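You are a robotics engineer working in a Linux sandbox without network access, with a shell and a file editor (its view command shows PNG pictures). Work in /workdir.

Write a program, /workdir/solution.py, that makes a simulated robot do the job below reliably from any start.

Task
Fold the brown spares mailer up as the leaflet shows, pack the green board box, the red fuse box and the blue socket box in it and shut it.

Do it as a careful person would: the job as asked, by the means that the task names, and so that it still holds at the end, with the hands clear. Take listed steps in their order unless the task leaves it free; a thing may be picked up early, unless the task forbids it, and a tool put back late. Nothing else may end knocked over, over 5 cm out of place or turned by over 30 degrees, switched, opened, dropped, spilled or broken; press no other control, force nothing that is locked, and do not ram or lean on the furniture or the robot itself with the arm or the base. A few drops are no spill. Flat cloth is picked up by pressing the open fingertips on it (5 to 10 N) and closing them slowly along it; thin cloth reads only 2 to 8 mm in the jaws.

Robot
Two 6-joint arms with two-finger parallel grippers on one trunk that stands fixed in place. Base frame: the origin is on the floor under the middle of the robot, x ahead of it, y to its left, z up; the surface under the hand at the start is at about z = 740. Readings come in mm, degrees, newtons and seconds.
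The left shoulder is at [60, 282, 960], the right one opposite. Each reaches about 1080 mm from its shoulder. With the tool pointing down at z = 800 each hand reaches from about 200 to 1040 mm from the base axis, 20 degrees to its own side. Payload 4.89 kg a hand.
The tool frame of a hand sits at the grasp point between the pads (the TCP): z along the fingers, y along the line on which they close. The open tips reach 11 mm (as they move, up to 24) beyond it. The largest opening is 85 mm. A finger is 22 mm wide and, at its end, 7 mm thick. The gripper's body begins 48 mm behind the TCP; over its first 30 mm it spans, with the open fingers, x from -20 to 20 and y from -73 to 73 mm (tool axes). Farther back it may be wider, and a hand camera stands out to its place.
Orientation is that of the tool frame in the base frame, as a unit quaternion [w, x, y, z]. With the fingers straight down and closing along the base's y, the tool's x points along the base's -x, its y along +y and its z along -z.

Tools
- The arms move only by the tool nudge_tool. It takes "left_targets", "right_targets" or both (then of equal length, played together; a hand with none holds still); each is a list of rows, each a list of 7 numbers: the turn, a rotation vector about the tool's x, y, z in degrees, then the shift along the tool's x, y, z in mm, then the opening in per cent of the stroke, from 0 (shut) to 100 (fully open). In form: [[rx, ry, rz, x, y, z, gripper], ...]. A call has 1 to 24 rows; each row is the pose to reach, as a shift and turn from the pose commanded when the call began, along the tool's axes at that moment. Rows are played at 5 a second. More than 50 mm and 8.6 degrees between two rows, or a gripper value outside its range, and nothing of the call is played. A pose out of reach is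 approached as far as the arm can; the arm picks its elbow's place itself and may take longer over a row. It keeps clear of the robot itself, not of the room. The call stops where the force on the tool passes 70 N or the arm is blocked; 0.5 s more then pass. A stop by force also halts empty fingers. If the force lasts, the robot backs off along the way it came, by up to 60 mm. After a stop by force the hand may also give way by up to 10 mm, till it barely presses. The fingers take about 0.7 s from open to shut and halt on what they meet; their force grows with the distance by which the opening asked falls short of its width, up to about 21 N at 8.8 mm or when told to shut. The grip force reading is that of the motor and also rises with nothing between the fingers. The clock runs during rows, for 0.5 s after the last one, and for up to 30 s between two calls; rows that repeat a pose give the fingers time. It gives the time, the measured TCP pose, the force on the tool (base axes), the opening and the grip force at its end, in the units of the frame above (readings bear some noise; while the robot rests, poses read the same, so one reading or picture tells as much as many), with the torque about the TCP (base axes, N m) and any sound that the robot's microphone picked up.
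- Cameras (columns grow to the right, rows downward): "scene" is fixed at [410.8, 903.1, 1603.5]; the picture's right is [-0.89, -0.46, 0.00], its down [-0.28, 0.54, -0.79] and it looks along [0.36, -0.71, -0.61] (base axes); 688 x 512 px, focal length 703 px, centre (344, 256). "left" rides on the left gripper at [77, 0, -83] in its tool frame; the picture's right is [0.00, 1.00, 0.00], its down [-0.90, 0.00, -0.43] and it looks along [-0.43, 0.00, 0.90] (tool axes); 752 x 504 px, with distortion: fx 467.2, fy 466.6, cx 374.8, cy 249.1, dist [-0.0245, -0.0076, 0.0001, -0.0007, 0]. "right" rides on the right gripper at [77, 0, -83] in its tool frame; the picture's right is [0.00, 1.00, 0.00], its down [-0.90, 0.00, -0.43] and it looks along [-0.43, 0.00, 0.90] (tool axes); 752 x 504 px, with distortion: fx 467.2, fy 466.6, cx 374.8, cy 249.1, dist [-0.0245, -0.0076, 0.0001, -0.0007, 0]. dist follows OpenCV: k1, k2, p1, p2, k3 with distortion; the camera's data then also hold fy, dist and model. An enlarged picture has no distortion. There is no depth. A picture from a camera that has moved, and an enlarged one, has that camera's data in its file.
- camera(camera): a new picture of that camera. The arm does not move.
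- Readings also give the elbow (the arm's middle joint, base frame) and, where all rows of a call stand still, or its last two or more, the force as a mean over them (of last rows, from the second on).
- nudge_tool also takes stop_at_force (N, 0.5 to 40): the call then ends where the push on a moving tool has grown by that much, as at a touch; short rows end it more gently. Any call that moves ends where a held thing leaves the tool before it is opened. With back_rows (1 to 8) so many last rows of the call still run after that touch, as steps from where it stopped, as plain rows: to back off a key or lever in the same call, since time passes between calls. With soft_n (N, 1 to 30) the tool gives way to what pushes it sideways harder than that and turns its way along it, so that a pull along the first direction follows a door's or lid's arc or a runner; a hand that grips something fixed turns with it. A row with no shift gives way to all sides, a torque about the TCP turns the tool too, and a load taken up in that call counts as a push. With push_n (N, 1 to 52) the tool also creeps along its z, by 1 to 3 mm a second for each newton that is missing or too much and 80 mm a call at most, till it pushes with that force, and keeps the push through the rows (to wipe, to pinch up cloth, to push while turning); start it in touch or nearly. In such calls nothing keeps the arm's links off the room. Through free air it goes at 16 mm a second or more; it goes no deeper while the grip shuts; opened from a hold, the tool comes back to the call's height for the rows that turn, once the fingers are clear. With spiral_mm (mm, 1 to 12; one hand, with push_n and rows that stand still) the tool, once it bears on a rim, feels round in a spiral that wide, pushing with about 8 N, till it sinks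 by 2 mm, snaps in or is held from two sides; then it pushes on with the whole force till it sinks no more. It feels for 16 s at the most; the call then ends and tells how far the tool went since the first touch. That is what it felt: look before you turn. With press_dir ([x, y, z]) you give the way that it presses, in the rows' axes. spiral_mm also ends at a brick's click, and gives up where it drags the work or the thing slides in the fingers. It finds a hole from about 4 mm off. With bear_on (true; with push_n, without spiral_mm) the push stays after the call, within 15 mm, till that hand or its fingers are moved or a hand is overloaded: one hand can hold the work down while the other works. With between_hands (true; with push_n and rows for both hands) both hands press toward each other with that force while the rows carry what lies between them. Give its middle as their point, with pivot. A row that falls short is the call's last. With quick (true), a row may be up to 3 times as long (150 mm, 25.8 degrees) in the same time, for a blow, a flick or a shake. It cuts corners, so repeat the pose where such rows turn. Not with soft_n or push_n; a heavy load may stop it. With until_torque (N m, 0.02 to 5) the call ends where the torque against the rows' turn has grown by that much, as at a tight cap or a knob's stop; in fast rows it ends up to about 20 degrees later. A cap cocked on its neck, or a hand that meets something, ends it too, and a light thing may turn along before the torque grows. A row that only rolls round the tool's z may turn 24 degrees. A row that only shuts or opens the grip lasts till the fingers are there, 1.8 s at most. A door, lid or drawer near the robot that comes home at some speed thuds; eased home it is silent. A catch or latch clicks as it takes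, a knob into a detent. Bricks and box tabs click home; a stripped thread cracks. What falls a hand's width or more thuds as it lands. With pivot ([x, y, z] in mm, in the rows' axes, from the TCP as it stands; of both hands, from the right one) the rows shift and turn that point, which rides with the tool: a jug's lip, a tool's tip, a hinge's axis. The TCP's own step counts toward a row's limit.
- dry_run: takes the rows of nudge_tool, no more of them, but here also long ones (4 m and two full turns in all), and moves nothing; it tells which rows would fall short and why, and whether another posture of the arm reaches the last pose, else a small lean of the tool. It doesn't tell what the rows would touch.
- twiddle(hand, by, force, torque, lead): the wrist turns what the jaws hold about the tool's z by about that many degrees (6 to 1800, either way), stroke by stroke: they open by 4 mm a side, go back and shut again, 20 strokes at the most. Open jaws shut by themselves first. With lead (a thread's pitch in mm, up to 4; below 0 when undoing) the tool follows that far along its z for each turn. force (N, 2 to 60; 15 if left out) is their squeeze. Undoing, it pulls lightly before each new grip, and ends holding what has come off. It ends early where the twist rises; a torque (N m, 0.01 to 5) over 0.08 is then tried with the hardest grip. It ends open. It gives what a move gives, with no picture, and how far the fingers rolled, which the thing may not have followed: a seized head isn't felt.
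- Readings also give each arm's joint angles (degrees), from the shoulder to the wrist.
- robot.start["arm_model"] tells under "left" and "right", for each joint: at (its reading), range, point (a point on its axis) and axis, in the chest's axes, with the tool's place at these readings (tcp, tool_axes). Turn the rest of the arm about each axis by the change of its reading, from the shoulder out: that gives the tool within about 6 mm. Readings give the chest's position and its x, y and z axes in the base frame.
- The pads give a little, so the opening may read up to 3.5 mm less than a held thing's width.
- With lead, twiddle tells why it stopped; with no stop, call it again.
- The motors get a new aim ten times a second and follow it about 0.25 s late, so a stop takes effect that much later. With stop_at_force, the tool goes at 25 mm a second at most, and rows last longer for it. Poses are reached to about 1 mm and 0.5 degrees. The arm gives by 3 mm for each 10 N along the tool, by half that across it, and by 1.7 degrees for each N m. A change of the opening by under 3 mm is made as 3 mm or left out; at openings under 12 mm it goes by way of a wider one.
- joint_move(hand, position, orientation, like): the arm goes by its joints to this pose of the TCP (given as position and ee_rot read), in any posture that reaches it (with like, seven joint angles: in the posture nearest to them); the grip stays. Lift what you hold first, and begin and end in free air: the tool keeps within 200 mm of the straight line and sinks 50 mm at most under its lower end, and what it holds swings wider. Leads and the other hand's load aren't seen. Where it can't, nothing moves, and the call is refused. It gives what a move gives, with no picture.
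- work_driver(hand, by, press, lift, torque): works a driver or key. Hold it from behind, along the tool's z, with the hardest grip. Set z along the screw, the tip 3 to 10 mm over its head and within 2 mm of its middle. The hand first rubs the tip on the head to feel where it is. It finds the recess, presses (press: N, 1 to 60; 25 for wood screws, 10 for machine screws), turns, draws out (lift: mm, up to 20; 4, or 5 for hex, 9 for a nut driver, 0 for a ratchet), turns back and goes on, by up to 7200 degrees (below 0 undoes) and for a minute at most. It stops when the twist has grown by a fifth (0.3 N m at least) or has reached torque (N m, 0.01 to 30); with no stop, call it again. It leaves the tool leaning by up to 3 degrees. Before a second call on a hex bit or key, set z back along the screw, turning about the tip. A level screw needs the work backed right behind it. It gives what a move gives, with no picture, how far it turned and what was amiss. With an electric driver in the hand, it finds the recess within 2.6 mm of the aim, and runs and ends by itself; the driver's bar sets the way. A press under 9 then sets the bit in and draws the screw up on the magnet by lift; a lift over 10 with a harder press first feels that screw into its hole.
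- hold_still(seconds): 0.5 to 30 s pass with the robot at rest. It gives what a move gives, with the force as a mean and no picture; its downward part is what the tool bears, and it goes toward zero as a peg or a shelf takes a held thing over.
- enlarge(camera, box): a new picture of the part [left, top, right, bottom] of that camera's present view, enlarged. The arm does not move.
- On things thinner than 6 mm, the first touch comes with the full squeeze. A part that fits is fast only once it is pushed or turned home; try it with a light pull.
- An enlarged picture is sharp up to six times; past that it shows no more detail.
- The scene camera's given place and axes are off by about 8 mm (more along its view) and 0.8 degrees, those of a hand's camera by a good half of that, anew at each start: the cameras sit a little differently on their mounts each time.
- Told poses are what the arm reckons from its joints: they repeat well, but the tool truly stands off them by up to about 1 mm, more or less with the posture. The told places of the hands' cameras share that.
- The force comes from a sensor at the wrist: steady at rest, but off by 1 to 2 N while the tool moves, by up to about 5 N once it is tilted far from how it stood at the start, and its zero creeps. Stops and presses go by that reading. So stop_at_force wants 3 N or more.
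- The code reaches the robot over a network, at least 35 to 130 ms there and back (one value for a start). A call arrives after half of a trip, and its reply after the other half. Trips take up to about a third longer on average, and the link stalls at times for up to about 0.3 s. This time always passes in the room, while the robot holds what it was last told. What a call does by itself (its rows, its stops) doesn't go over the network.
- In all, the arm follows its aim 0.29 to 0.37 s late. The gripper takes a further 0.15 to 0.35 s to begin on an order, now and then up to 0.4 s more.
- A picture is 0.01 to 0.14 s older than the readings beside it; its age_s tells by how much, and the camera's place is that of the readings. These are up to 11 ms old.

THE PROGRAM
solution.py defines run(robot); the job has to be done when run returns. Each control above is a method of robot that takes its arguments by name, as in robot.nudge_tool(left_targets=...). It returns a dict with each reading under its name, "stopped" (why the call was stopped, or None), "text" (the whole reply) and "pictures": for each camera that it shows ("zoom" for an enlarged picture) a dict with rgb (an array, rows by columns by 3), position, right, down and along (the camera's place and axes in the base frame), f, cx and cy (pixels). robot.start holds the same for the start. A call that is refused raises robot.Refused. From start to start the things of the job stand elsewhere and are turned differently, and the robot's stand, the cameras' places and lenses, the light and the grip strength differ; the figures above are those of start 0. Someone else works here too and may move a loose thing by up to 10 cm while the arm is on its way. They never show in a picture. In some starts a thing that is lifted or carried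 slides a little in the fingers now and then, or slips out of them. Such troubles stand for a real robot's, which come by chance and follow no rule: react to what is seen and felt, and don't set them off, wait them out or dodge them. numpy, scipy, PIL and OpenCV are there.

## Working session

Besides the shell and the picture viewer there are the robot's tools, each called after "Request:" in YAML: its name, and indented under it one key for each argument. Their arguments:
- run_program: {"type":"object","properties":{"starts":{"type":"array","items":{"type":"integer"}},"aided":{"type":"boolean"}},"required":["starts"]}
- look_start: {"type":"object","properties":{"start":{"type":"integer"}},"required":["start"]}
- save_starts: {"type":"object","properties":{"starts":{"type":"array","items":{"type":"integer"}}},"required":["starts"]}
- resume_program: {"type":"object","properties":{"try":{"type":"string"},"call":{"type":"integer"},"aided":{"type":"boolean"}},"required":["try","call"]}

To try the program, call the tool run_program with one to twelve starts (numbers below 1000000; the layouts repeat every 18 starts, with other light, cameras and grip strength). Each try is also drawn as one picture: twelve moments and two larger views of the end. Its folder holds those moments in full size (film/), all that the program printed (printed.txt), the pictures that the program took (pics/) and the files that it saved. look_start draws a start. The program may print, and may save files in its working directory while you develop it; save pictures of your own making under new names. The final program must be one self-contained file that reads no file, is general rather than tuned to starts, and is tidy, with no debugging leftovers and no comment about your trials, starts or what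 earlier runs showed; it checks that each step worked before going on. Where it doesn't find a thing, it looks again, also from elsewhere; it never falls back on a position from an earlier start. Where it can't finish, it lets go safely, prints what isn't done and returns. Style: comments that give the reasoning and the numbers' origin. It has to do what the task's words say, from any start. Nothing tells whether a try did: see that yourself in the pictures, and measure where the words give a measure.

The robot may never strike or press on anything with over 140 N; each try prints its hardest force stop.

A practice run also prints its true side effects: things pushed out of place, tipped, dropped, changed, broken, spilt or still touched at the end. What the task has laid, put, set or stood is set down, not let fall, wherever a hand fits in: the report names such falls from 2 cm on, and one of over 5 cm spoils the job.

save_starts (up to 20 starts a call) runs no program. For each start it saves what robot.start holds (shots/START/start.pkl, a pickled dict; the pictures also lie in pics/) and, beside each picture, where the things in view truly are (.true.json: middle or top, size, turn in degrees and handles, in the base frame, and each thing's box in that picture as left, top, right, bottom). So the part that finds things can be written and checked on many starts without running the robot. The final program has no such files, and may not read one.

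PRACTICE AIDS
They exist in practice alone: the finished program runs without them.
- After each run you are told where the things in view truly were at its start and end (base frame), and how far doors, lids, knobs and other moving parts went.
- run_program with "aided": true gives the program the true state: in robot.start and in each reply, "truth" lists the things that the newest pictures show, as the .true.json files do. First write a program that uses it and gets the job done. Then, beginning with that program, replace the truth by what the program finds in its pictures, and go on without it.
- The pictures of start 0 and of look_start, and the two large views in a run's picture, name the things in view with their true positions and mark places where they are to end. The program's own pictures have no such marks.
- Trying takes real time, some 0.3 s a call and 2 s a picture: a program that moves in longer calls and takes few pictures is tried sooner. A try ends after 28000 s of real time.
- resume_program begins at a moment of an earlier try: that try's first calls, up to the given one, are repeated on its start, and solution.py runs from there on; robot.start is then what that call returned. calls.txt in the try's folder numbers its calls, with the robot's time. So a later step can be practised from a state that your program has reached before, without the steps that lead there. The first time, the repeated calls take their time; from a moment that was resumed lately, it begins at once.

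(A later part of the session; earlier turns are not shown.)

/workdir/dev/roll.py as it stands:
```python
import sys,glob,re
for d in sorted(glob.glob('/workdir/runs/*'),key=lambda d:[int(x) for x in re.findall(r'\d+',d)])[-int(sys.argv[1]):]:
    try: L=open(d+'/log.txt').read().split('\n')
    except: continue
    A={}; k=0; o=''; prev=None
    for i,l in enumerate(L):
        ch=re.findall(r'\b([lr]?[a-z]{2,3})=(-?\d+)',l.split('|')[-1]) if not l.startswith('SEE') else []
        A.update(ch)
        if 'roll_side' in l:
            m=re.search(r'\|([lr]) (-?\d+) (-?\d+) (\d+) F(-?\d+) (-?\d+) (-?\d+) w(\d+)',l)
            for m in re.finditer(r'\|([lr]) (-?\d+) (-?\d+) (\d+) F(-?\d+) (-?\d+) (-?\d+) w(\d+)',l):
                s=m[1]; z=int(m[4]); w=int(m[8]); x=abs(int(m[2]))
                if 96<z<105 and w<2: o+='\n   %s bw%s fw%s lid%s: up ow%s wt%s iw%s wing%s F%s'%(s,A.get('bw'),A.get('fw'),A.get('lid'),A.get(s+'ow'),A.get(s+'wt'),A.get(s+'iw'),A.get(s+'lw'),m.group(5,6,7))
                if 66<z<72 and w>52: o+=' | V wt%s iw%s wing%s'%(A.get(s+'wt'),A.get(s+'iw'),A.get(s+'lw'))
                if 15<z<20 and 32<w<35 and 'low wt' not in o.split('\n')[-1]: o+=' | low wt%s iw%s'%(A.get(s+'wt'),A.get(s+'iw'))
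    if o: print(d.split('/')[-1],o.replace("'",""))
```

Request:
run_program:
  starts: [49,32,33,34,42,45]
  aided: true

```text
start 49: the program ran to its end; ended at 79 s after 37 calls; force stops 0; side effects: none; picture: runs/043_start49/film.png
truly, at the start (base frame, mm): brown spares mailer middle [822.0, 150.0, 741.0], turned 69.0 degrees; green board box middle [1046.0, 227.0, 748.0], turned -34.0 degrees; brown spares mailer inside top [818.0, 151.0, 743.0], turned 69.0 degrees; red fuse box middle [726.0, -243.0, 748.0], turned -25.0 degrees; blue socket box middle [707.0, -130.0, 748.0], turned -26.0 degrees; brown spares mailer tuck flap middle [592.0, 240.0, 741.0], turned to -0.0 degrees (shut 90.0, open 0.0); brown spares mailer left lid wing middle [628.0, 114.0, 741.0], turned to 0.0 degrees (shut 90.0, open 0.0); brown spares mailer lid middle [666.0, 211.0, 741.0], turned to -0.0 degrees (shut 90.0, open 0.0); brown spares mailer right lid wing middle [704.0, 308.0, 741.0], turned to 0.0 degrees (shut 90.0, open 0.0); brown spares mailer back wall middle [743.0, 181.0, 741.0], turned to -0.0 degrees (shut 90.0, open 0.0); brown spares mailer left back ear middle [703.0, 74.0, 741.0], turned to 0.0 degrees (shut 90.0, open 0.0); brown spares mailer left inner wall middle [753.0, -28.0, 741.0], turned to 0.0 degrees (shut 90.0, open 0.0); brown spares mailer right back ear middle [786.0, 286.0, 741.0], turned to 0.0 degrees (shut 90.0, open 0.0); brown spares mailer left wall top middle [765.0, 3.0, 741.0], turned to 0.0 degrees (shut 90.0, open 0.0); brown spares mailer left outer wall middle [777.0, 34.0, 741.0], turned to -0.0 degrees (shut 90.0, open 0.0); brown spares mailer right outer wall middle [867.0, 265.0, 741.0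], turned to -0.0 degrees (shut 90.0, open 0.0)
truly, at the end (base frame, mm): brown spares mailer middle [601.0, 180.0, 742.0], turned -177.0 degrees; green board box middle [1046.0, 227.0, 748.0], turned -34.0 degrees; brown spares mailer inside top [601.0, 176.0, 743.0], turned -177.0 degrees; red fuse box middle [726.0, -243.0, 748.0], turned -25.0 degrees; blue socket box middle [637.0, -278.0, 748.0], turned -27.0 degrees; brown spares mailer left outer wall middle [724.0, 188.0, 742.0], turned to -0.0 degrees (shut 90.0, open 0.0); brown spares mailer left front ear middle [709.0, 270.0, 742.0], turned to 0.0 degrees (shut 90.0, open 0.0); brown spares mailer left wall top middle [758.0, 189.0, 742.0], turned to 0.0 degrees (shut 90.0, open 0.0); brown spares mailer front wall middle [596.0, 264.0, 742.0], turned to 0.0 degrees (shut 90.0, open 0.0); brown spares mailer left back ear middle [719.0, 104.0, 742.0], turned to 0.1 degrees (shut 90.0, open 0.0); brown spares mailer back wall middle [605.0, 96.0, 741.0], turned to 0.0 degrees (shut 90.0, open 0.0); brown spares mailer left inner wall middle [791.0, 191.0, 742.0], turned to -0.0 degrees (shut 90.0, open 0.0); brown spares mailer left lid wing middle [714.0, 19.0, 742.0], turned to 0.1 degrees (shut 90.0, open 0.0); brown spares mailer right outer wall middle [477.0, 173.0, 742.0], turned to 0.0 degrees (shut 90.0, open 0.0); brown spares mailer lid middle [610.0, 13.0, 742.0], turned to 0.0 degrees (shut 90.0, open 0.0); brown spares mailer right front ear middle [482.0, 257.0, 742.0], turned to 0.0 degrees (shut 90.0, open 0.0)
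truly, parts that move: brown spares mailer tuck flap turns from 90 (shut) to 0 (open) degrees: -0 at the start, -0 to -0 on the way, 0 at the end; brown spares mailer left lid wing turns from 90 (shut) to 0 (open) degrees: 0 at the start, 0 to 0.1 on the way, 0.1 at the end; brown spares mailer lid turns from 90 (shut) to 0 (open) degrees: -0 at the start, -0 to -0 on the way, 0 at the end; brown spares mailer right lid wing turns from 90 (shut) to 0 (open) degrees: 0 at the start, 0 to 0.1 on the way, 0.1 at the end; brown spares mailer back wall turns from 90 (shut) to 0 (open) degrees: -0 at the start, -0 to -0 on the way, 0 at the end; brown spares mailer left back ear turns from 90 (shut) to 0 (open) degrees: 0 at the start, 0 to 0.1 on the way, 0.1 at the end; brown spares mailer left inner wall turns from 90 (shut) to 0 (open) degrees: 0 at the start, 0 to 0 on the way, -0 at the end; brown spares mailer right back ear turns from 90 (shut) to 0 (open) degrees: 0 at the start, 0 to 0.1 on the way, 0.1 at the end
Stopped: a pose is out of reach.  Not done: sliding it to the bench's edge, raising front and back wall, turning the ears in, locking the side walls, packing the boxes, turning the wings in, shutting the lid

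start 32: the program ran to its end; ended at 640 s after 278 calls; force stops 0; side effects: none; picture: runs/043_start32/film.png
truly, at the start (base frame, mm): brown spares mailer middle [753.0, 130.0, 741.0], turned -95.0 degrees; green board box middle [937.0, 347.0, 748.0], turned -73.0 degrees; brown spares mailer inside top [757.0, 129.0, 743.0], turned -95.0 degrees; red fuse box middle [829.0, -148.0, 748.0], turned -126.0 degrees; blue socket box middle [805.0, -242.0, 748.0], turned -31.0 degrees; brown spares mailer left front ear middle [680.0, 250.0, 741.0], turned to -0.0 degrees (shut 90.0, open 0.0); brown spares mailer front wall middle [669.0, 137.0, 741.0], turned to 0.0 degrees (shut 90.0, open 0.0); brown spares mailer left outer wall middle [764.0, 253.0, 741.0], turned to -0.0 degrees (shut 90.0, open 0.0); brown spares mailer left wall top middle [767.0, 287.0, 741.0], turned to 0.0 degrees (shut 90.0, open 0.0); brown spares mailer left inner wall middle [770.0, 320.0, 741.0], turned to 0.0 degrees (shut 90.0, open 0.0); brown spares mailer right front ear middle [660.0, 24.0, 741.0], turned to -0.0 degrees (shut 90.0, open 0.0); brown spares mailer left back ear middle [846.0, 235.0, 741.0], turned to 0.0 degrees (shut 90.0, open 0.0); brown spares mailer back wall middle [837.0, 122.0, 741.0], turned to -0.0 degrees (shut 90.0, open 0.0); brown spares mailer right outer wall middle [741.0, 6.0, 741.0], turned to -0.0 degrees (shut 90.0, open 0.0); brown spares mailer right wall top middle [738.0, -28.0, 741.0], turned to 0.0 degrees (shut 90.0, open 0.0); brown spares mailer right back ear middle [825.0, 9.0, 741.0], turned to 0.0 degrees (shut 90.0, open 0.0)
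truly, at the end (base frame, mm): brown spares mailer left wall top middle [658.0, 91.0, 803.0], turned to 82.3 degrees (shut 90.0, open 0.0); brown spares mailer right wall top middle [657.0, -90.0, 803.0], turned to 80.8 degrees (shut 90.0, open 0.0); brown spares mailer left lid wing middle [658.0, 80.0, 779.0], turned to 96.9 degrees (shut 90.0, open 0.0); brown spares mailer left outer wall middle [658.0, 94.0, 772.0], turned to 89.6 degrees (shut 90.0, open 0.0); brown spares mailer left inner wall middle [658.0, 87.0, 773.0], turned to 97.0 degrees (shut 90.0, open 0.0); brown spares mailer right lid wing middle [658.0, -79.0, 778.0], turned to 96.6 degrees (shut 90.0, open 0.0); brown spares mailer right outer wall middle [657.0, -93.0, 772.0], turned to 89.6 degrees (shut 90.0, open 0.0); brown spares mailer right inner wall middle [657.0, -86.0, 774.0], turned to 98.4 degrees (shut 90.0, open 0.0); brown spares mailer lid middle [658.0, 1.0, 801.0], turned to 90.7 degrees (shut 90.0, open 0.0); brown spares mailer tuck flap middle [606.0, 1.0, 772.0], turned to 88.9 degrees (shut 90.0, open 0.0); brown spares mailer front wall middle [603.0, 1.0, 772.0], turned to 89.2 degrees (shut 90.0, open 0.0); brown spares mailer back wall middle [711.0, 0.0, 772.0], turned to 91.2 degrees (shut 90.0, open 0.0)
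truly, parts that move: brown spares mailer left front ear turns from 90 (shut) to 0 (open) degrees: -0 at the start, -0 to 150 on the way, 89.5 at the end; brown spares mailer front wall turns from 90 (shut) to 0 (open) degrees: 0 at the start, -0.2 to 133.4 on the way, 89.2 at the end; brown spares mailer left outer wall turns from 90 (shut) to 0 (open) degrees: -0 at the start, -0 to 90.3 on the way, 89.6 at the end; brown spares mailer left wall top turns from 90 (shut) to 0 (open) degrees: 0 at the start, 0 to 98.2 on the way, 82.3 at the end; brown spares mailer left inner wall turns from 90 (shut) to 0 (open) degrees: 0 at the start, 0 to 110.6 on the way, 97 at the end; brown spares mailer right front ear turns from 90 (shut) to 0 (open) degrees: -0 at the start, -0 to 153.2 on the way, 89.5 at the end; brown spares mailer left back ear turns from 90 (shut) to 0 (open) degrees: 0 at the start, -1.2 to 144.7 on the way, 89.5 at the end; brown spares mailer back wall turns from 90 (shut) to 0 (open) degrees: -0 at the start, -0.4 to 91.3 on the way, 91.2 at the end
The mailer is folded, packed and shut.

start 33: the program ran to its end; ended at 660 s after 284 calls; force stops 0; side effects: none; picture: runs/043_start33/film.png
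truly, at the start (base frame, mm): brown spares mailer middle [713.0, 37.0, 741.0], turned -60.0 degrees; green board box middle [823.0, 413.0, 748.0], turned -93.0 degrees; brown spares mailer inside top [716.0, 39.0, 743.0], turned -60.0 degrees; red fuse box middle [941.0, -184.0, 748.0], turned -113.0 degrees; blue socket box middle [774.0, -364.0, 748.0], turned 15.0 degrees; brown spares mailer left inner wall middle [618.0, 203.0, 741.0], turned to 0.0 degrees (shut 90.0, open 0.0); brown spares mailer left wall top middle [635.0, 174.0, 741.0], turned to 0.0 degrees (shut 90.0, open 0.0); brown spares mailer left outer wall middle [651.0, 145.0, 741.0], turned to -0.0 degrees (shut 90.0, open 0.0); brown spares mailer left back ear middle [729.0, 177.0, 741.0], turned to 0.0 degrees (shut 90.0, open 0.0); brown spares mailer right front ear middle [697.0, -103.0, 741.0], turned to -0.0 degrees (shut 90.0, open 0.0); brown spares mailer left lid wing middle [807.0, 211.0, 741.0], turned to 0.0 degrees (shut 90.0, open 0.0); brown spares mailer left front ear middle [584.0, 95.0, 741.0], turned to -0.0 degrees (shut 90.0, open 0.0); brown spares mailer right inner wall middle [808.0, -129.0, 741.0], turned to 0.0 degrees (shut 90.0, open 0.0); brown spares mailer right wall top middle [791.0, -100.0, 741.0], turned to 0.0 degrees (shut 90.0, open 0.0); brown spares mailer right outer wall middle [775.0, -70.0, 741.0], turned to -0.0 degrees (shut 90.0, open 0.0); brown spares mailer back wall middle [787.0, 79.0, 741.0], turned to -0.0 degrees (shut 90.0, open 0.0)
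truly, at the end (base frame, mm): brown spares mailer left wall top middle [658.0, 94.0, 803.0], turned to 82.4 degrees (shut 90.0, open 0.0); brown spares mailer right wall top middle [661.0, -86.0, 803.0], turned to 80.7 degrees (shut 90.0, open 0.0); brown spares mailer left lid wing middle [659.0, 83.0, 779.0], turned to 97.7 degrees (shut 90.0, open 0.0); brown spares mailer right lid wing middle [662.0, -76.0, 779.0], turned to 96.1 degrees (shut 90.0, open 0.0); brown spares mailer left outer wall middle [658.0, 97.0, 772.0], turned to 89.6 degrees (shut 90.0, open 0.0); brown spares mailer right outer wall middle [661.0, -90.0, 772.0], turned to 89.6 degrees (shut 90.0, open 0.0); brown spares mailer right inner wall middle [661.0, -83.0, 774.0], turned to 98.5 degrees (shut 90.0, open 0.0); brown spares mailer left inner wall middle [658.0, 90.0, 773.0], turned to 96.8 degrees (shut 90.0, open 0.0); brown spares mailer lid middle [660.0, 4.0, 801.0], turned to 90.5 degrees (shut 90.0, open 0.0); brown spares mailer tuck flap middle [608.0, 3.0, 772.0], turned to 89.1 degrees (shut 90.0, open 0.0); brown spares mailer front wall middle [605.0, 3.0, 772.0], turned to 89.2 degrees (shut 90.0, open 0.0); brown spares mailer back wall middle [713.0, 5.0, 772.0], turned to 91.2 degrees (shut 90.0, open 0.0)
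truly, parts that move: brown spares mailer left inner wall turns from 90 (shut) to 0 (open) degrees: 0 at the start, -0.1 to 109.4 on the way, 96.8 at the end; brown spares mailer left wall top turns from 90 (shut) to 0 (open) degrees: 0 at the start, -0.2 to 98 on the way, 82.4 at the end; brown spares mailer left outer wall turns from 90 (shut) to 0 (open) degrees: -0 at the start, -0 to 90.3 on the way, 89.6 at the end; brown spares mailer left back ear turns from 90 (shut) to 0 (open) degrees: 0 at the start, -1.2 to 144.5 on the way, 89.5 at the end; brown spares mailer right front ear turns from 90 (shut) to 0 (open) degrees: -0 at the start, -0 to 150.6 on the way, 89.5 at the end; brown spares mailer left lid wing turns from 90 (shut) to 0 (open) degrees: 0 at the start, 0 to 164.1 on the way, 97.7 at the end; brown spares mailer left front ear turns from 90 (shut) to 0 (open) degrees: -0 at the start, -0.1 to 152.2 on the way, 89.5 at the end; brown spares mailer right inner wall turns from 90 (shut) to 0 (open) degrees: 0 at the start, 0 to 109.3 on the way, 98.5 at the end
The mailer is folded, packed and shut.

start 34: the program ran to its end; ended at 629 s after 279 calls; force stops 0; side effects: none; picture: runs/043_start34/film.png
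truly, at the start (base frame, mm): brown spares mailer middle [757.0, 145.0, 741.0], turned -115.0 degrees; green board box middle [739.0, 387.0, 748.0], turned 112.0 degrees; brown spares mailer inside top [761.0, 143.0, 743.0], turned -115.0 degrees; red fuse box middle [979.0, -223.0, 748.0], turned 94.0 degrees; blue socket box middle [859.0, -360.0, 748.0], turned 12.0 degrees; brown spares mailer left front ear middle [730.0, 283.0, 741.0], turned to -0.0 degrees (shut 90.0, open 0.0); brown spares mailer front wall middle [681.0, 180.0, 741.0], turned to 0.0 degrees (shut 90.0, open 0.0); brown spares mailer left outer wall middle [810.0, 257.0, 741.0], turned to -0.0 degrees (shut 90.0, open 0.0); brown spares mailer left wall top middle [824.0, 288.0, 741.0], turned to 0.0 degrees (shut 90.0, open 0.0); brown spares mailer left inner wall middle [839.0, 318.0, 741.0], turned to 0.0 degrees (shut 90.0, open 0.0); brown spares mailer right front ear middle [634.0, 77.0, 741.0], turned to -0.0 degrees (shut 90.0, open 0.0)
truly, at the end (base frame, mm): brown spares mailer left wall top middle [657.0, 93.0, 803.0], turned to 81.4 degrees (shut 90.0, open 0.0); brown spares mailer right wall top middle [657.0, -88.0, 803.0], turned to 80.8 degrees (shut 90.0, open 0.0); brown spares mailer left lid wing middle [657.0, 81.0, 780.0], turned to 98.1 degrees (shut 90.0, open 0.0); brown spares mailer right lid wing middle [657.0, -77.0, 780.0], turned to 96.4 degrees (shut 90.0, open 0.0); brown spares mailer left outer wall middle [657.0, 96.0, 772.0], turned to 89.6 degrees (shut 90.0, open 0.0); brown spares mailer right outer wall middle [657.0, -91.0, 772.0], turned to 89.6 degrees (shut 90.0, open 0.0); brown spares mailer left inner wall middle [657.0, 89.0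, 774.0], turned to 97.9 degrees (shut 90.0, open 0.0); brown spares mailer right inner wall middle [657.0, -84.0, 774.0], turned to 98.4 degrees (shut 90.0, open 0.0); brown spares mailer lid middle [657.0, 2.0, 802.0], turned to 89.0 degrees (shut 90.0, open 0.0); brown spares mailer tuck flap middle [606.0, 2.0, 775.0], turned to 90.6 degrees (shut 90.0, open 0.0); brown spares mailer front wall middle [603.0, 2.0, 772.0], turned to 89.2 degrees (shut 90.0, open 0.0); brown spares mailer back wall middle [710.0, 3.0, 772.0], turned to 91.2 degrees (shut 90.0, open 0.0)
truly, parts that move: brown spares mailer left front ear turns from 90 (shut) to 0 (open) degrees: -0 at the start, -0 to 153.2 on the way, 89.5 at the end; brown spares mailer front wall turns from 90 (shut) to 0 (open) degrees: 0 at the start, -0.2 to 132.7 on the way, 89.2 at the end; brown spares mailer left outer wall turns from 90 (shut) to 0 (open) degrees: -0 at the start, -0 to 90.3 on the way, 89.6 at the end; brown spares mailer left wall top turns from 90 (shut) to 0 (open) degrees: 0 at the start, 0 to 98.2 on the way, 81.4 at the end; brown spares mailer left inner wall turns from 90 (shut) to 0 (open) degrees: 0 at the start, 0 to 109.4 on the way, 97.9 at the end; brown spares mailer right front ear turns from 90 (shut) to 0 (open) degrees: -0 at the start, -0 to 149.9 on the way, 89.5 at the end; brown spares mailer right inner wall turns from 90 (shut) to 0 (open) degrees: 0 at the start, 0 to 108.9 on the way, 98.4 at the end; brown spares mailer right outer wall turns from 90 (shut) to 0 (open) degrees: -0 at the start, -0 to 90 on the way, 89.6 at the end
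The mailer is folded, packed and shut.

start 42: the program ran to its end; ended at 677 s after 297 calls; force stops 0; side effects: none; picture: runs/043_start42/film.png
truly, at the start (base frame, mm): brown spares mailer middle [741.0, 87.0, 741.0], turned 141.0 degrees; green board box middle [837.0, 374.0, 748.0], turned 86.0 degrees; brown spares mailer inside top [739.0, 84.0, 743.0], turned 141.0 degrees; red fuse box middle [788.0, -162.0, 748.0], turned 104.0 degrees; blue socket box middle [835.0, -269.0, 748.0], turned -100.0 degrees; brown spares mailer right inner wall middle [593.0, 208.0, 741.0], turned to 0.0 degrees (shut 90.0, open 0.0); brown spares mailer right wall top middle [619.0, 187.0, 741.0], turned to 0.0 degrees (shut 90.0, open 0.0); brown spares mailer right outer wall middle [645.0, 166.0, 741.0], turned to -0.0 degrees (shut 90.0, open 0.0); brown spares mailer right back ear middle [600.0, 95.0, 741.0], turned to 0.0 degrees (shut 90.0, open 0.0); brown spares mailer tuck flap middle [585.0, -104.0, 741.0], turned to -0.0 degrees (shut 90.0, open 0.0); brown spares mailer right lid wing middle [554.0, 23.0, 741.0], turned to 0.0 degrees (shut 90.0, open 0.0); brown spares mailer right front ear middle [705.0, 224.0, 741.0], turned to -0.0 degrees (shut 90.0, open 0.0); brown spares mailer left lid wing middle [716.0, -109.0, 741.0], turned to 0.0 degrees (shut 90.0, open 0.0); brown spares mailer lid middle [635.0, -42.0, 741.0], turned to -0.0 degrees (shut 90.0, open 0.0); brown spares mailer back wall middle [688.0, 22.0, 741.0], turned to -0.0 degrees (shut 90.0, open 0.0); brown spares mailer front wall middle [794.0, 153.0, 741.0], turned to 0.0 degrees (shut 90.0, open 0.0)
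truly, at the end (base frame, mm): brown spares mailer right wall top middle [654.0, -86.0, 803.0], turned to 80.4 degrees (shut 90.0, open 0.0); brown spares mailer left wall top middle [657.0, 94.0, 803.0], turned to 81.4 degrees (shut 90.0, open 0.0); brown spares mailer right lid wing middle [655.0, -76.0, 778.0], turned to 95.4 degrees (shut 90.0, open 0.0); brown spares mailer left lid wing middle [658.0, 83.0, 778.0], turned to 98.3 degrees (shut 90.0, open 0.0); brown spares mailer right outer wall middle [654.0, -90.0, 772.0], turned to 89.6 degrees (shut 90.0, open 0.0); brown spares mailer left outer wall middle [657.0, 97.0, 772.0], turned to 89.6 degrees (shut 90.0, open 0.0); brown spares mailer right inner wall middle [655.0, -83.0, 774.0], turned to 98.9 degrees (shut 90.0, open 0.0); brown spares mailer left inner wall middle [657.0, 90.0, 774.0], turned to 97.9 degrees (shut 90.0, open 0.0); brown spares mailer lid middle [656.0, 4.0, 800.0], turned to 91.1 degrees (shut 90.0, open 0.0); brown spares mailer front wall middle [601.0, 5.0, 772.0], turned to 89.2 degrees (shut 90.0, open 0.0); brown spares mailer tuck flap middle [604.0, 4.0, 771.0], turned to 88.5 degrees (shut 90.0, open 0.0); brown spares mailer back wall middle [709.0, 3.0, 772.0], turned to 91.2 degrees (shut 90.0, open 0.0)
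truly, parts that move: brown spares mailer right inner wall turns from 90 (shut) to 0 (open) degrees: 0 at the start, 0 to 109.5 on the way, 98.9 at the end; brown spares mailer right wall top turns from 90 (shut) to 0 (open) degrees: 0 at the start, -0.6 to 98.3 on the way, 80.4 at the end; brown spares mailer right outer wall turns from 90 (shut) to 0 (open) degrees: -0 at the start, -0 to 90.2 on the way, 89.6 at the end; brown spares mailer right back ear turns from 90 (shut) to 0 (open) degrees: 0 at the start, -5.4 to 142.8 on the way, 89.5 at the end; brown spares mailer tuck flap turns from 90 (shut) to 0 (open) degrees: -0 at the start, -0 to 115.9 on the way, 88.5 at the end; brown spares mailer right lid wing turns from 90 (shut) to 0 (open) degrees: 0 at the start, 0 to 160.4 on the way, 95.4 at the end; brown spares mailer right front ear turns from 90 (shut) to 0 (open) degrees: -0 at the start, -0 to 150.7 on the way, 89.5 at the end; brown spares mailer left lid wing turns from 90 (shut) to 0 (open) degrees: 0 at the start, 0 to 165.2 on the way, 98.3 at the end
The mailer is folded, packed and shut.

start 45: the program ran to its end; ended at 633 s after 274 calls; force stops 0; side effects: none; picture: runs/043_start45/film.png
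truly, at the start (base frame, mm): brown spares mailer middle [675.0, 4.0, 741.0], turned -85.0 degrees; green board box middle [927.0, 263.0, 748.0], turned 43.0 degrees; brown spares mailer inside top [679.0, 4.0, 743.0], turned -85.0 degrees; red fuse box middle [874.0, -230.0, 748.0], turned 3.0 degrees; blue socket box middle [783.0, -346.0, 748.0], turned 179.0 degrees; brown spares mailer left front ear middle [583.0, 111.0, 741.0], turned to -0.0 degrees (shut 90.0, open 0.0); brown spares mailer left wall top middle [662.0, 161.0, 741.0], turned to 0.0 degrees (shut 90.0, open 0.0); brown spares mailer left inner wall middle [660.0, 194.0, 741.0], turned to 0.0 degrees (shut 90.0, open 0.0); brown spares mailer left outer wall middle [665.0, 127.0, 741.0], turned to -0.0 degrees (shut 90.0, open 0.0); brown spares mailer right inner wall middle [690.0, -187.0, 741.0], turned to 0.0 degrees (shut 90.0, open 0.0); brown spares mailer front wall middle [591.0, -3.0, 741.0], turned to -0.0 degrees (shut 90.0, open 0.0); brown spares mailer right wall top middle [687.0, -154.0, 741.0], turned to 0.0 degrees (shut 90.0, open 0.0); brown spares mailer right front ear middle [601.0, -116.0, 741.0], turned to -0.0 degrees (shut 90.0, open 0.0); brown spares mailer right outer wall middle [684.0, -120.0, 741.0], turned to -0.0 degrees (shut 90.0, open 0.0); brown spares mailer left back ear middle [749.0, 124.0, 741.0], turned to 0.0 degrees (shut 90.0, open 0.0); brown spares mailer right back ear middle [767.0, -103.0, 741.0], turned to 0.0 degrees (shut 90.0, open 0.0)
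truly, at the end (base frame, mm): brown spares mailer left wall top middle [658.0, 90.0, 803.0], turned to 81.9 degrees (shut 90.0, open 0.0); brown spares mailer right wall top middle [658.0, -90.0, 803.0], turned to 81.2 degrees (shut 90.0, open 0.0); brown spares mailer left lid wing middle [659.0, 79.0, 778.0], turned to 97.0 degrees (shut 90.0, open 0.0); brown spares mailer left outer wall middle [658.0, 94.0, 772.0], turned to 89.6 degrees (shut 90.0, open 0.0); brown spares mailer right lid wing middle [659.0, -79.0, 778.0], turned to 97.5 degrees (shut 90.0, open 0.0); brown spares mailer left inner wall middle [658.0, 86.0, 773.0], turned to 97.3 degrees (shut 90.0, open 0.0); brown spares mailer right outer wall middle [658.0, -93.0, 772.0], turned to 89.6 degrees (shut 90.0, open 0.0); brown spares mailer right inner wall middle [658.0, -86.0, 774.0], turned to 98.0 degrees (shut 90.0, open 0.0); brown spares mailer lid middle [658.0, 0.0, 801.0], turned to 90.8 degrees (shut 90.0, open 0.0); brown spares mailer tuck flap middle [606.0, 0.0, 772.0], turned to 88.8 degrees (shut 90.0, open 0.0); brown spares mailer front wall middle [603.0, 0.0, 772.0], turned to 89.2 degrees (shut 90.0, open 0.0); brown spares mailer back wall middle [711.0, 0.0, 772.0], turned to 91.2 degrees (shut 90.0, open 0.0)
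truly, parts that move: brown spares mailer left front ear turns from 90 (shut) to 0 (open) degrees: -0 at the start, -0.5 to 153 on the way, 89.5 at the end; brown spares mailer left wall top turns from 90 (shut) to 0 (open) degrees: 0 at the start, 0 to 98.1 on the way, 81.9 at the end; brown spares mailer left inner wall turns from 90 (shut) to 0 (open) degrees: 0 at the start, 0 to 108.7 on the way, 97.3 at the end; brown spares mailer left outer wall turns from 90 (shut) to 0 (open) degrees: -0 at the start, -0 to 90.3 on the way, 89.6 at the end; brown spares mailer right inner wall turns from 90 (shut) to 0 (open) degrees: 0 at the start, 0 to 109.2 on the way, 98 at the end; brown spares mailer front wall turns from 90 (shut) to 0 (open) degrees: -0 at the start, -0.2 to 134.5 on the way, 89.2 at the end; brown spares mailer right wall top turns from 90 (shut) to 0 (open) degrees: 0 at the start, -0.6 to 98.3 on the way, 81.2 at the end; brown spares mailer right front ear turns from 90 (shut) to 0 (open) degrees: -0 at the start, -0.5 to 152.6 on the way, 89.5 at the end
The mailer is folded, packed and shut.
```

```bash
cd /workdir; python3 dev/sum.py 6 | sed 's/\[place_b fit 0.[78][^]]*\][^]]*\] *//g' | cut -c1-500; python3 dev/roll.py 6; tail -22 runs/043_start49/log.txt | cut -c1-330
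```

```text
043_start32 drags 2 setdowns 4 letgo 0 [survey fit 0.98 err [-0.  -5.2] 0.0] [miss place_b green] [miss place_b green] held b87 f88 click@0 [click_in@141 (left hand): the held thing left the tool;] click@1 click@1 [shut_lid@273 (left hand): the held thing left the tool;] END 278
043_start33 drags 2 setdowns 3 letgo 1 [miss place_b green] [miss place_b green] held b87 f84 click@1 click@1 [r as the arm can: row 11 (row 11: joint 3 at its end (1 is at the shoulder); short by 14.0 mm and 0.0 degrees)] [ far as the arm can: row 6 (row 6: joint 3 at its end (1 is at the shoulder); short by 7.0 mm and 0.0 degrees)] [shut_lid@279 (left hand): the held thing left the tool;] END 284
043_start34 drags 2 setdowns 4 letgo 0 [survey fit 0.99 err [ 2.5 -4.3] 0.2] [miss place_b blue] [miss place_b blue] held b88 f87 click@1 click@1 [shut_lid@274 (left hand): the held thing left the tool;] END 279
043_start42 drags 3 setdowns 3 letgo 1 [survey fit 0.96 err [-4.6 -1.3] 0.3] [miss place_b green] [miss place_b green] held b86 f83 click@1 [click_in@175 (right hand): the held thing left the tool] click@2 click@0 [stow@216 (right hand): the held thing left the tool] [shut_lid@292 (left hand): the held thing left the tool;] END 297
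043_start45 drags 2 setdowns 4 letgo 0 held b86 f85 click@1 [roll_side@147 (right hand): the held thing left the tool] click@1 click@0 [shut_lid@255 (right hand): the held thing left the tool] [shut_lid@269 (left hand): the held thing left the tool;] END 274
043_start49 drags 1 setdowns 1 letgo 0 [far as the arm can: row 9 (row 9: joint 6 at its end (1 is at the shoulder); short by 13.0 mm and 9.0 degrees)] [FAILED place_blank Blocked('a pose is out of reach')] END 37
043_start32 
   l bw87 fw88 lid1: up ow84 wt7 iw6 wingNone F(-1, 1, 2) | V wt73 iw12 wingNone | low wt98 iw54
   r bw89 fw90 lid1: up ow84 wt6 iw6 wingNone F(1, -2, -1) | V wt74 iw12 wingNone | low wt98 iw54
043_start33 
   l bw87 fw84 lid1: up ow84 wt6 iw6 wingNone F(-1, 0, 2) | V wt72 iw12 wingNone | low wt98 iw55
   r bw90 fw86 lid1: up ow84 wt6 iw6 wingNone F(1, 1, 0) | V wt75 iw12 wingNone | low wt98 iw54
043_start34 
   l bw88 fw87 lid1: up ow84 wt6 iw6 wingNone F(-2, 1, -1) | V wt72 iw12 wingNone | low wt98 iw54
   r bw90 fw89 lid1: up ow84 wt6 iw6 wingNone F(1, 1, 0) | V wt76 iw12 wingNone | low wt98 iw54
043_start42 
   l bw86 fw85 lid1: up ow84 wt6 iw6 wingNone F(-1, -1, -1) | V wt74 iw12 wingNone | low wt98 iw54
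   r bw89 fw88 lid1: up ow84 wt6 iw6 wingNone F(1, 1, 1) | V wt75 iw12 wingNone | low wt98 iw54
043_start45 
   l bw88 fw85 lid1: up ow84 wt7 iw6 wingNone F(-1, -2, 0) | V wt73 iw12 wingNone | low wt98 iw53
   r bw88 fw87 lid1: up ow84 wt6 iw6 wingNone F(0, 3, -1) | V wt74 iw12 wingNone | low wt98 iw54
 17 pick:1084 |r -303 6 8 F0 0 0 w71 | M -0 0 1 y0.4 t0|
 18 pick:1085 |r -303 6 4 F0 0 0 w54 | M -0 0 1 y0.4 t0|
 19 park:1145 |r -465 17 30 F1 0 -1 w54 | M -0 0 1 y0.4 t0| B(-466 16 34 y84 t0) 
 20 set_down:1100 |r -465 17 4 F1 0 1 w54 | M -0 0 1 y0.4 t0| B(-466 16 8 y84 t0)  STOP stopped in row 11 (right hand): the force on the tool changed by as mu
 21 set_down:1103 |r -465 17 36 F0 0 0 w63 | M -0 0 1 y0.4 t0|
 22 park:1150 |r -623 81 290 F1 0 -1 w85 | M -0 0 1 y0.4 t0|
===== place_blank after call 22
 23 drag_blank:770 |l 0 56 199 F0 0 0 w85|r -623 81 290 F1 0 -1 w85 | M -0 0 1 y0.4 t0|
 24 drag_blank:771 |l 0 56 25 F0 0 0 w85|r -240 93 327 F0 0 -1 w85 | M -0 0 1 y0.4 t0|
 25 drag_blank:772 |l 0 56 2 F0 0 1 w85 | M -0 0 2 y0.4 t0| STOP stopped in row 9 (left hand): the force on the tool changed by as much
SEE fit 0.83 at 823 151 68.5 err [-0.8  0.6] 0.5  |  t0.1
 27 drag_blank:775 |r -622 81 290 F1 0 -1 w85 | M -0 0 2 y0.4 t0|
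 28 drag_blank:777 |l 0 56 2 F-1 3 10 w86 | M -0 0 1 y0.4 t0|
 29 drag_blank:778 |l -131 183 1 F3 2 9 w86 | M -108 103 2 y1.4 t0|
 30 drag_blank:778 |l -131 183 2 F3 1 10 w86 | M -75 121 1 y31.4 t0|
 31 drag_blank:778 |l -130 184 2 F5 0 10 w86 | M -55 158 2 y65.4 t0|
 32 drag_blank:778 |l -131 183 2 F4 1 8 w86 | M -57 200 2 y100.4 t0|
 33 drag_blank:778 |l -116 184 2 F2 -4 10 w86 | M -53 217 2 y114.4 t0|
 34 drag_blank:780 |l 0 55 197 F0 0 0 w85 | M -47 1 2 y-41.8 t0|
 35 look:718 |l -96 34 253 F0 0 0 w85|r 273 154 298 F0 0 -1 w85 | M -47 1 2 y-41.8 t0| left hand out of reach, approached as far as the arm can: row 9 (row 9: joint 6 at its end (1 is at the shoulder); short by 13.0 mm and 9.0 degrees)
FAILED place_blank Blocked('a pose is out of reach')
END 37
```

```bash
cd /workdir; grep -B7 -A7 "out of reach" runs/043_start33/log.txt | cut -c1-190; echo; grep -A9 -B3 -E "^216 " runs/043_start42/log.txt | cut -c1-170; grep -E "ITEM|search|survey_v" runs/043_start32/log.txt | sed -n 4,22p | cut -c1-130
```

```text
173 grips:1059 DRY  every row is in reach
174 pick:1076 |l -396 -137 290 F0 0 0 w85|r 404 -138 290 F-1 0 0 w85 | M -1 -1 1 y-0.1 t0|
175 pick:1077 |r 191 285 123 F-1 -1 0 w85 | M -1 -1 1 y-0.1 t0|
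ITEM red fuse box 940 -185 66 ('err [ 1.5 -0.5  8. ] 1', 'tilt', 0, True)
177 pick:1083 |r 191 283 43 F-1 -1 0 w66 | M -1 -1 1 y-0.1 t0| R(278 237 8 y-25 t0) 
178 pick:1084 |r 191 283 8 F0 0 0 w66 | M -1 -1 1 y-0.1 t0|
179 pick:1085 |r 191 283 3 F0 0 0 w40 | M -1 -1 1 y-0.1 t0|
180 pick:1088 |r 192 286 110 F-1 0 0 w85 | M -1 -1 1 y-0.1 t0| right hand out of reach, approached as far as the arm can: row 11 (row 11: joint 3 at its end (1 is at the shoulder); short by 
181 let_go:600 |r 192 284 130 F-1 0 0 w85 | M -1 -1 1 y-0.1 t0| right hand out of reach, approached as far as the arm can: row 6 (row 6: joint 3 at its end (1 is at the shoulder); short by 7
182 look:718 |l -174 -38 303 F0 0 1 w85|r 175 -43 320 F-1 0 -1 w85 | M -1 -1 1 y-0.1 t0|
SEE fit 0.94 at 657 5 -89.8 err [-1.2 -0.6] -0.2  |  t0.1
185 lies_inside:1201 |l -395 -135 290 F1 0 0 w85|r 404 -137 291 F-1 -1 0 w85 | M -1 -1 1 y-0.2 t0|
186 lies_inside:1203 |r 0 11 270 F-1 -1 0 w85 | M -1 -1 1 y-0.2 t0|
188 lies_inside:1205 |r 405 -137 291 F-1 0 0 w85 | M -1 -1 1 y-0.2 t0|
189 survey_views:679 |l -195 -56 330 F0 0 0 w85|r 204 -56 331 F0 -1 0 w85 | M -1 -1 1 y-0.2 t0|
ITEM red fuse box 897 -275 64 ('err [0.5 2.8 8. ] 1', 'tilt', 0, True)

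213 pick:1085 |r 310 95 4 F0 1 1 w49 | M -1 -1 1 y0.4 t0|
214 stow:1191 |r 310 95 30 F0 0 0 w49 | M -1 -1 1 y0.4 t0| R(309 94 33 y13 t0) 
215 stow:1192 |r 190 -30 29 F1 0 0 w49 | M -1 -1 1 y0.4 t0| R(189 -31 33 y0 t0) 
216 stow:1193 |r 36 -25 51 F0 0 1 w38 | M -1 -1 1 y0.4 t0| R(41 -25 11 y0 t0)  STOP stopped in row 9 (right hand): the held thing left the tool; the comma
217 let_go:600 |r 16 -25 191 F1 0 0 w54 | M -1 -1 1 y0.4 t0|
218 look:718 |l -175 -38 302 F0 0 -1 w85|r 174 -36 303 F0 1 1 w85 | M -1 -1 1 y0.4 t0|
SEE fit 0.92 at 655 2 -90.4 err [-0.5 -1.5] 0.4  |  t0.1
221 lies_inside:1201 |l -397 -138 290 F0 1 0 w85|r 403 -132 290 F1 1 1 w85 | M -1 -2 1 y0.4 t0|
222 lies_inside:1203 |r 0 10 270 F1 1 1 w85 | M -1 -2 1 y0.4 t0|
224 lies_inside:1205 |r 403 -132 290 F0 1 1 w85 | M -1 -2 1 y0.4 t0|
225 grips:1059 DRY  every row is in reach
226 pick:1076 |l -396 -137 290 F0 0 0 w85|r 403 -132 290 F0 1 1 w85 | M -1 -2 1 y0.4 t0|
227 pick:1077 |r 269 159 122 F1 0 1 w85 | M -1 -2 1 y0.4 t0|
ITEM blue socket box 806 -241 149 ('err [0.5 1.1 8. ] -0', 'tilt', 0, True)
ITEM red fuse box 828 -148 54 ('err [ 0.1 -0.8  8. ] -0', 'tilt', 0, True)
 47 survey_views:679 |l -198 1 330 F0 0 0 w85|r 202 1 329 F0 0 0 w85 | M 1 0 1 y-0.1 t0|
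ITEM green board box None ([937.0, 347.0, 748.0], 'tilt', 0, True)
ITEM red fuse box 889 -295 54 ('err [-0.9  0.6  8. ] 0', 'tilt', 0, True)
ITEM blue socket box 806 -241 149 ('err [0.4 1.3 8. ] -0', 'tilt', 0, True)
 50 survey_views:679 |l -198 1 330 F0 0 0 w85|r 202 1 329 F0 0 0 w85 | M 1 0 1 y-0.1 t0|
ITEM green board box None ([937.0, 347.0, 748.0], 'tilt', 0, True)
 53 survey_views:679 |l -338 102 330 F0 1 0 w85|r 342 100 330 F0 0 0 w85 | M 1 0 1 y-0.1 t0|
ITEM green board box 939 348 108 ('err [-0.   2.3  8. ] -1', 'tilt', 0, True)
ITEM green board box 937 348 107 ('err [-1.4  0.3  8. ] -0', 'tilt', 0, True)
ITEM red fuse box 888 -294 54 ('err [-0.8 -0.9  8. ] -0', 'tilt', 0, True)
ITEM blue socket box 804 -241 149 ('err [-1.1  0.4  8. ] -0', 'tilt', 0, True)
```

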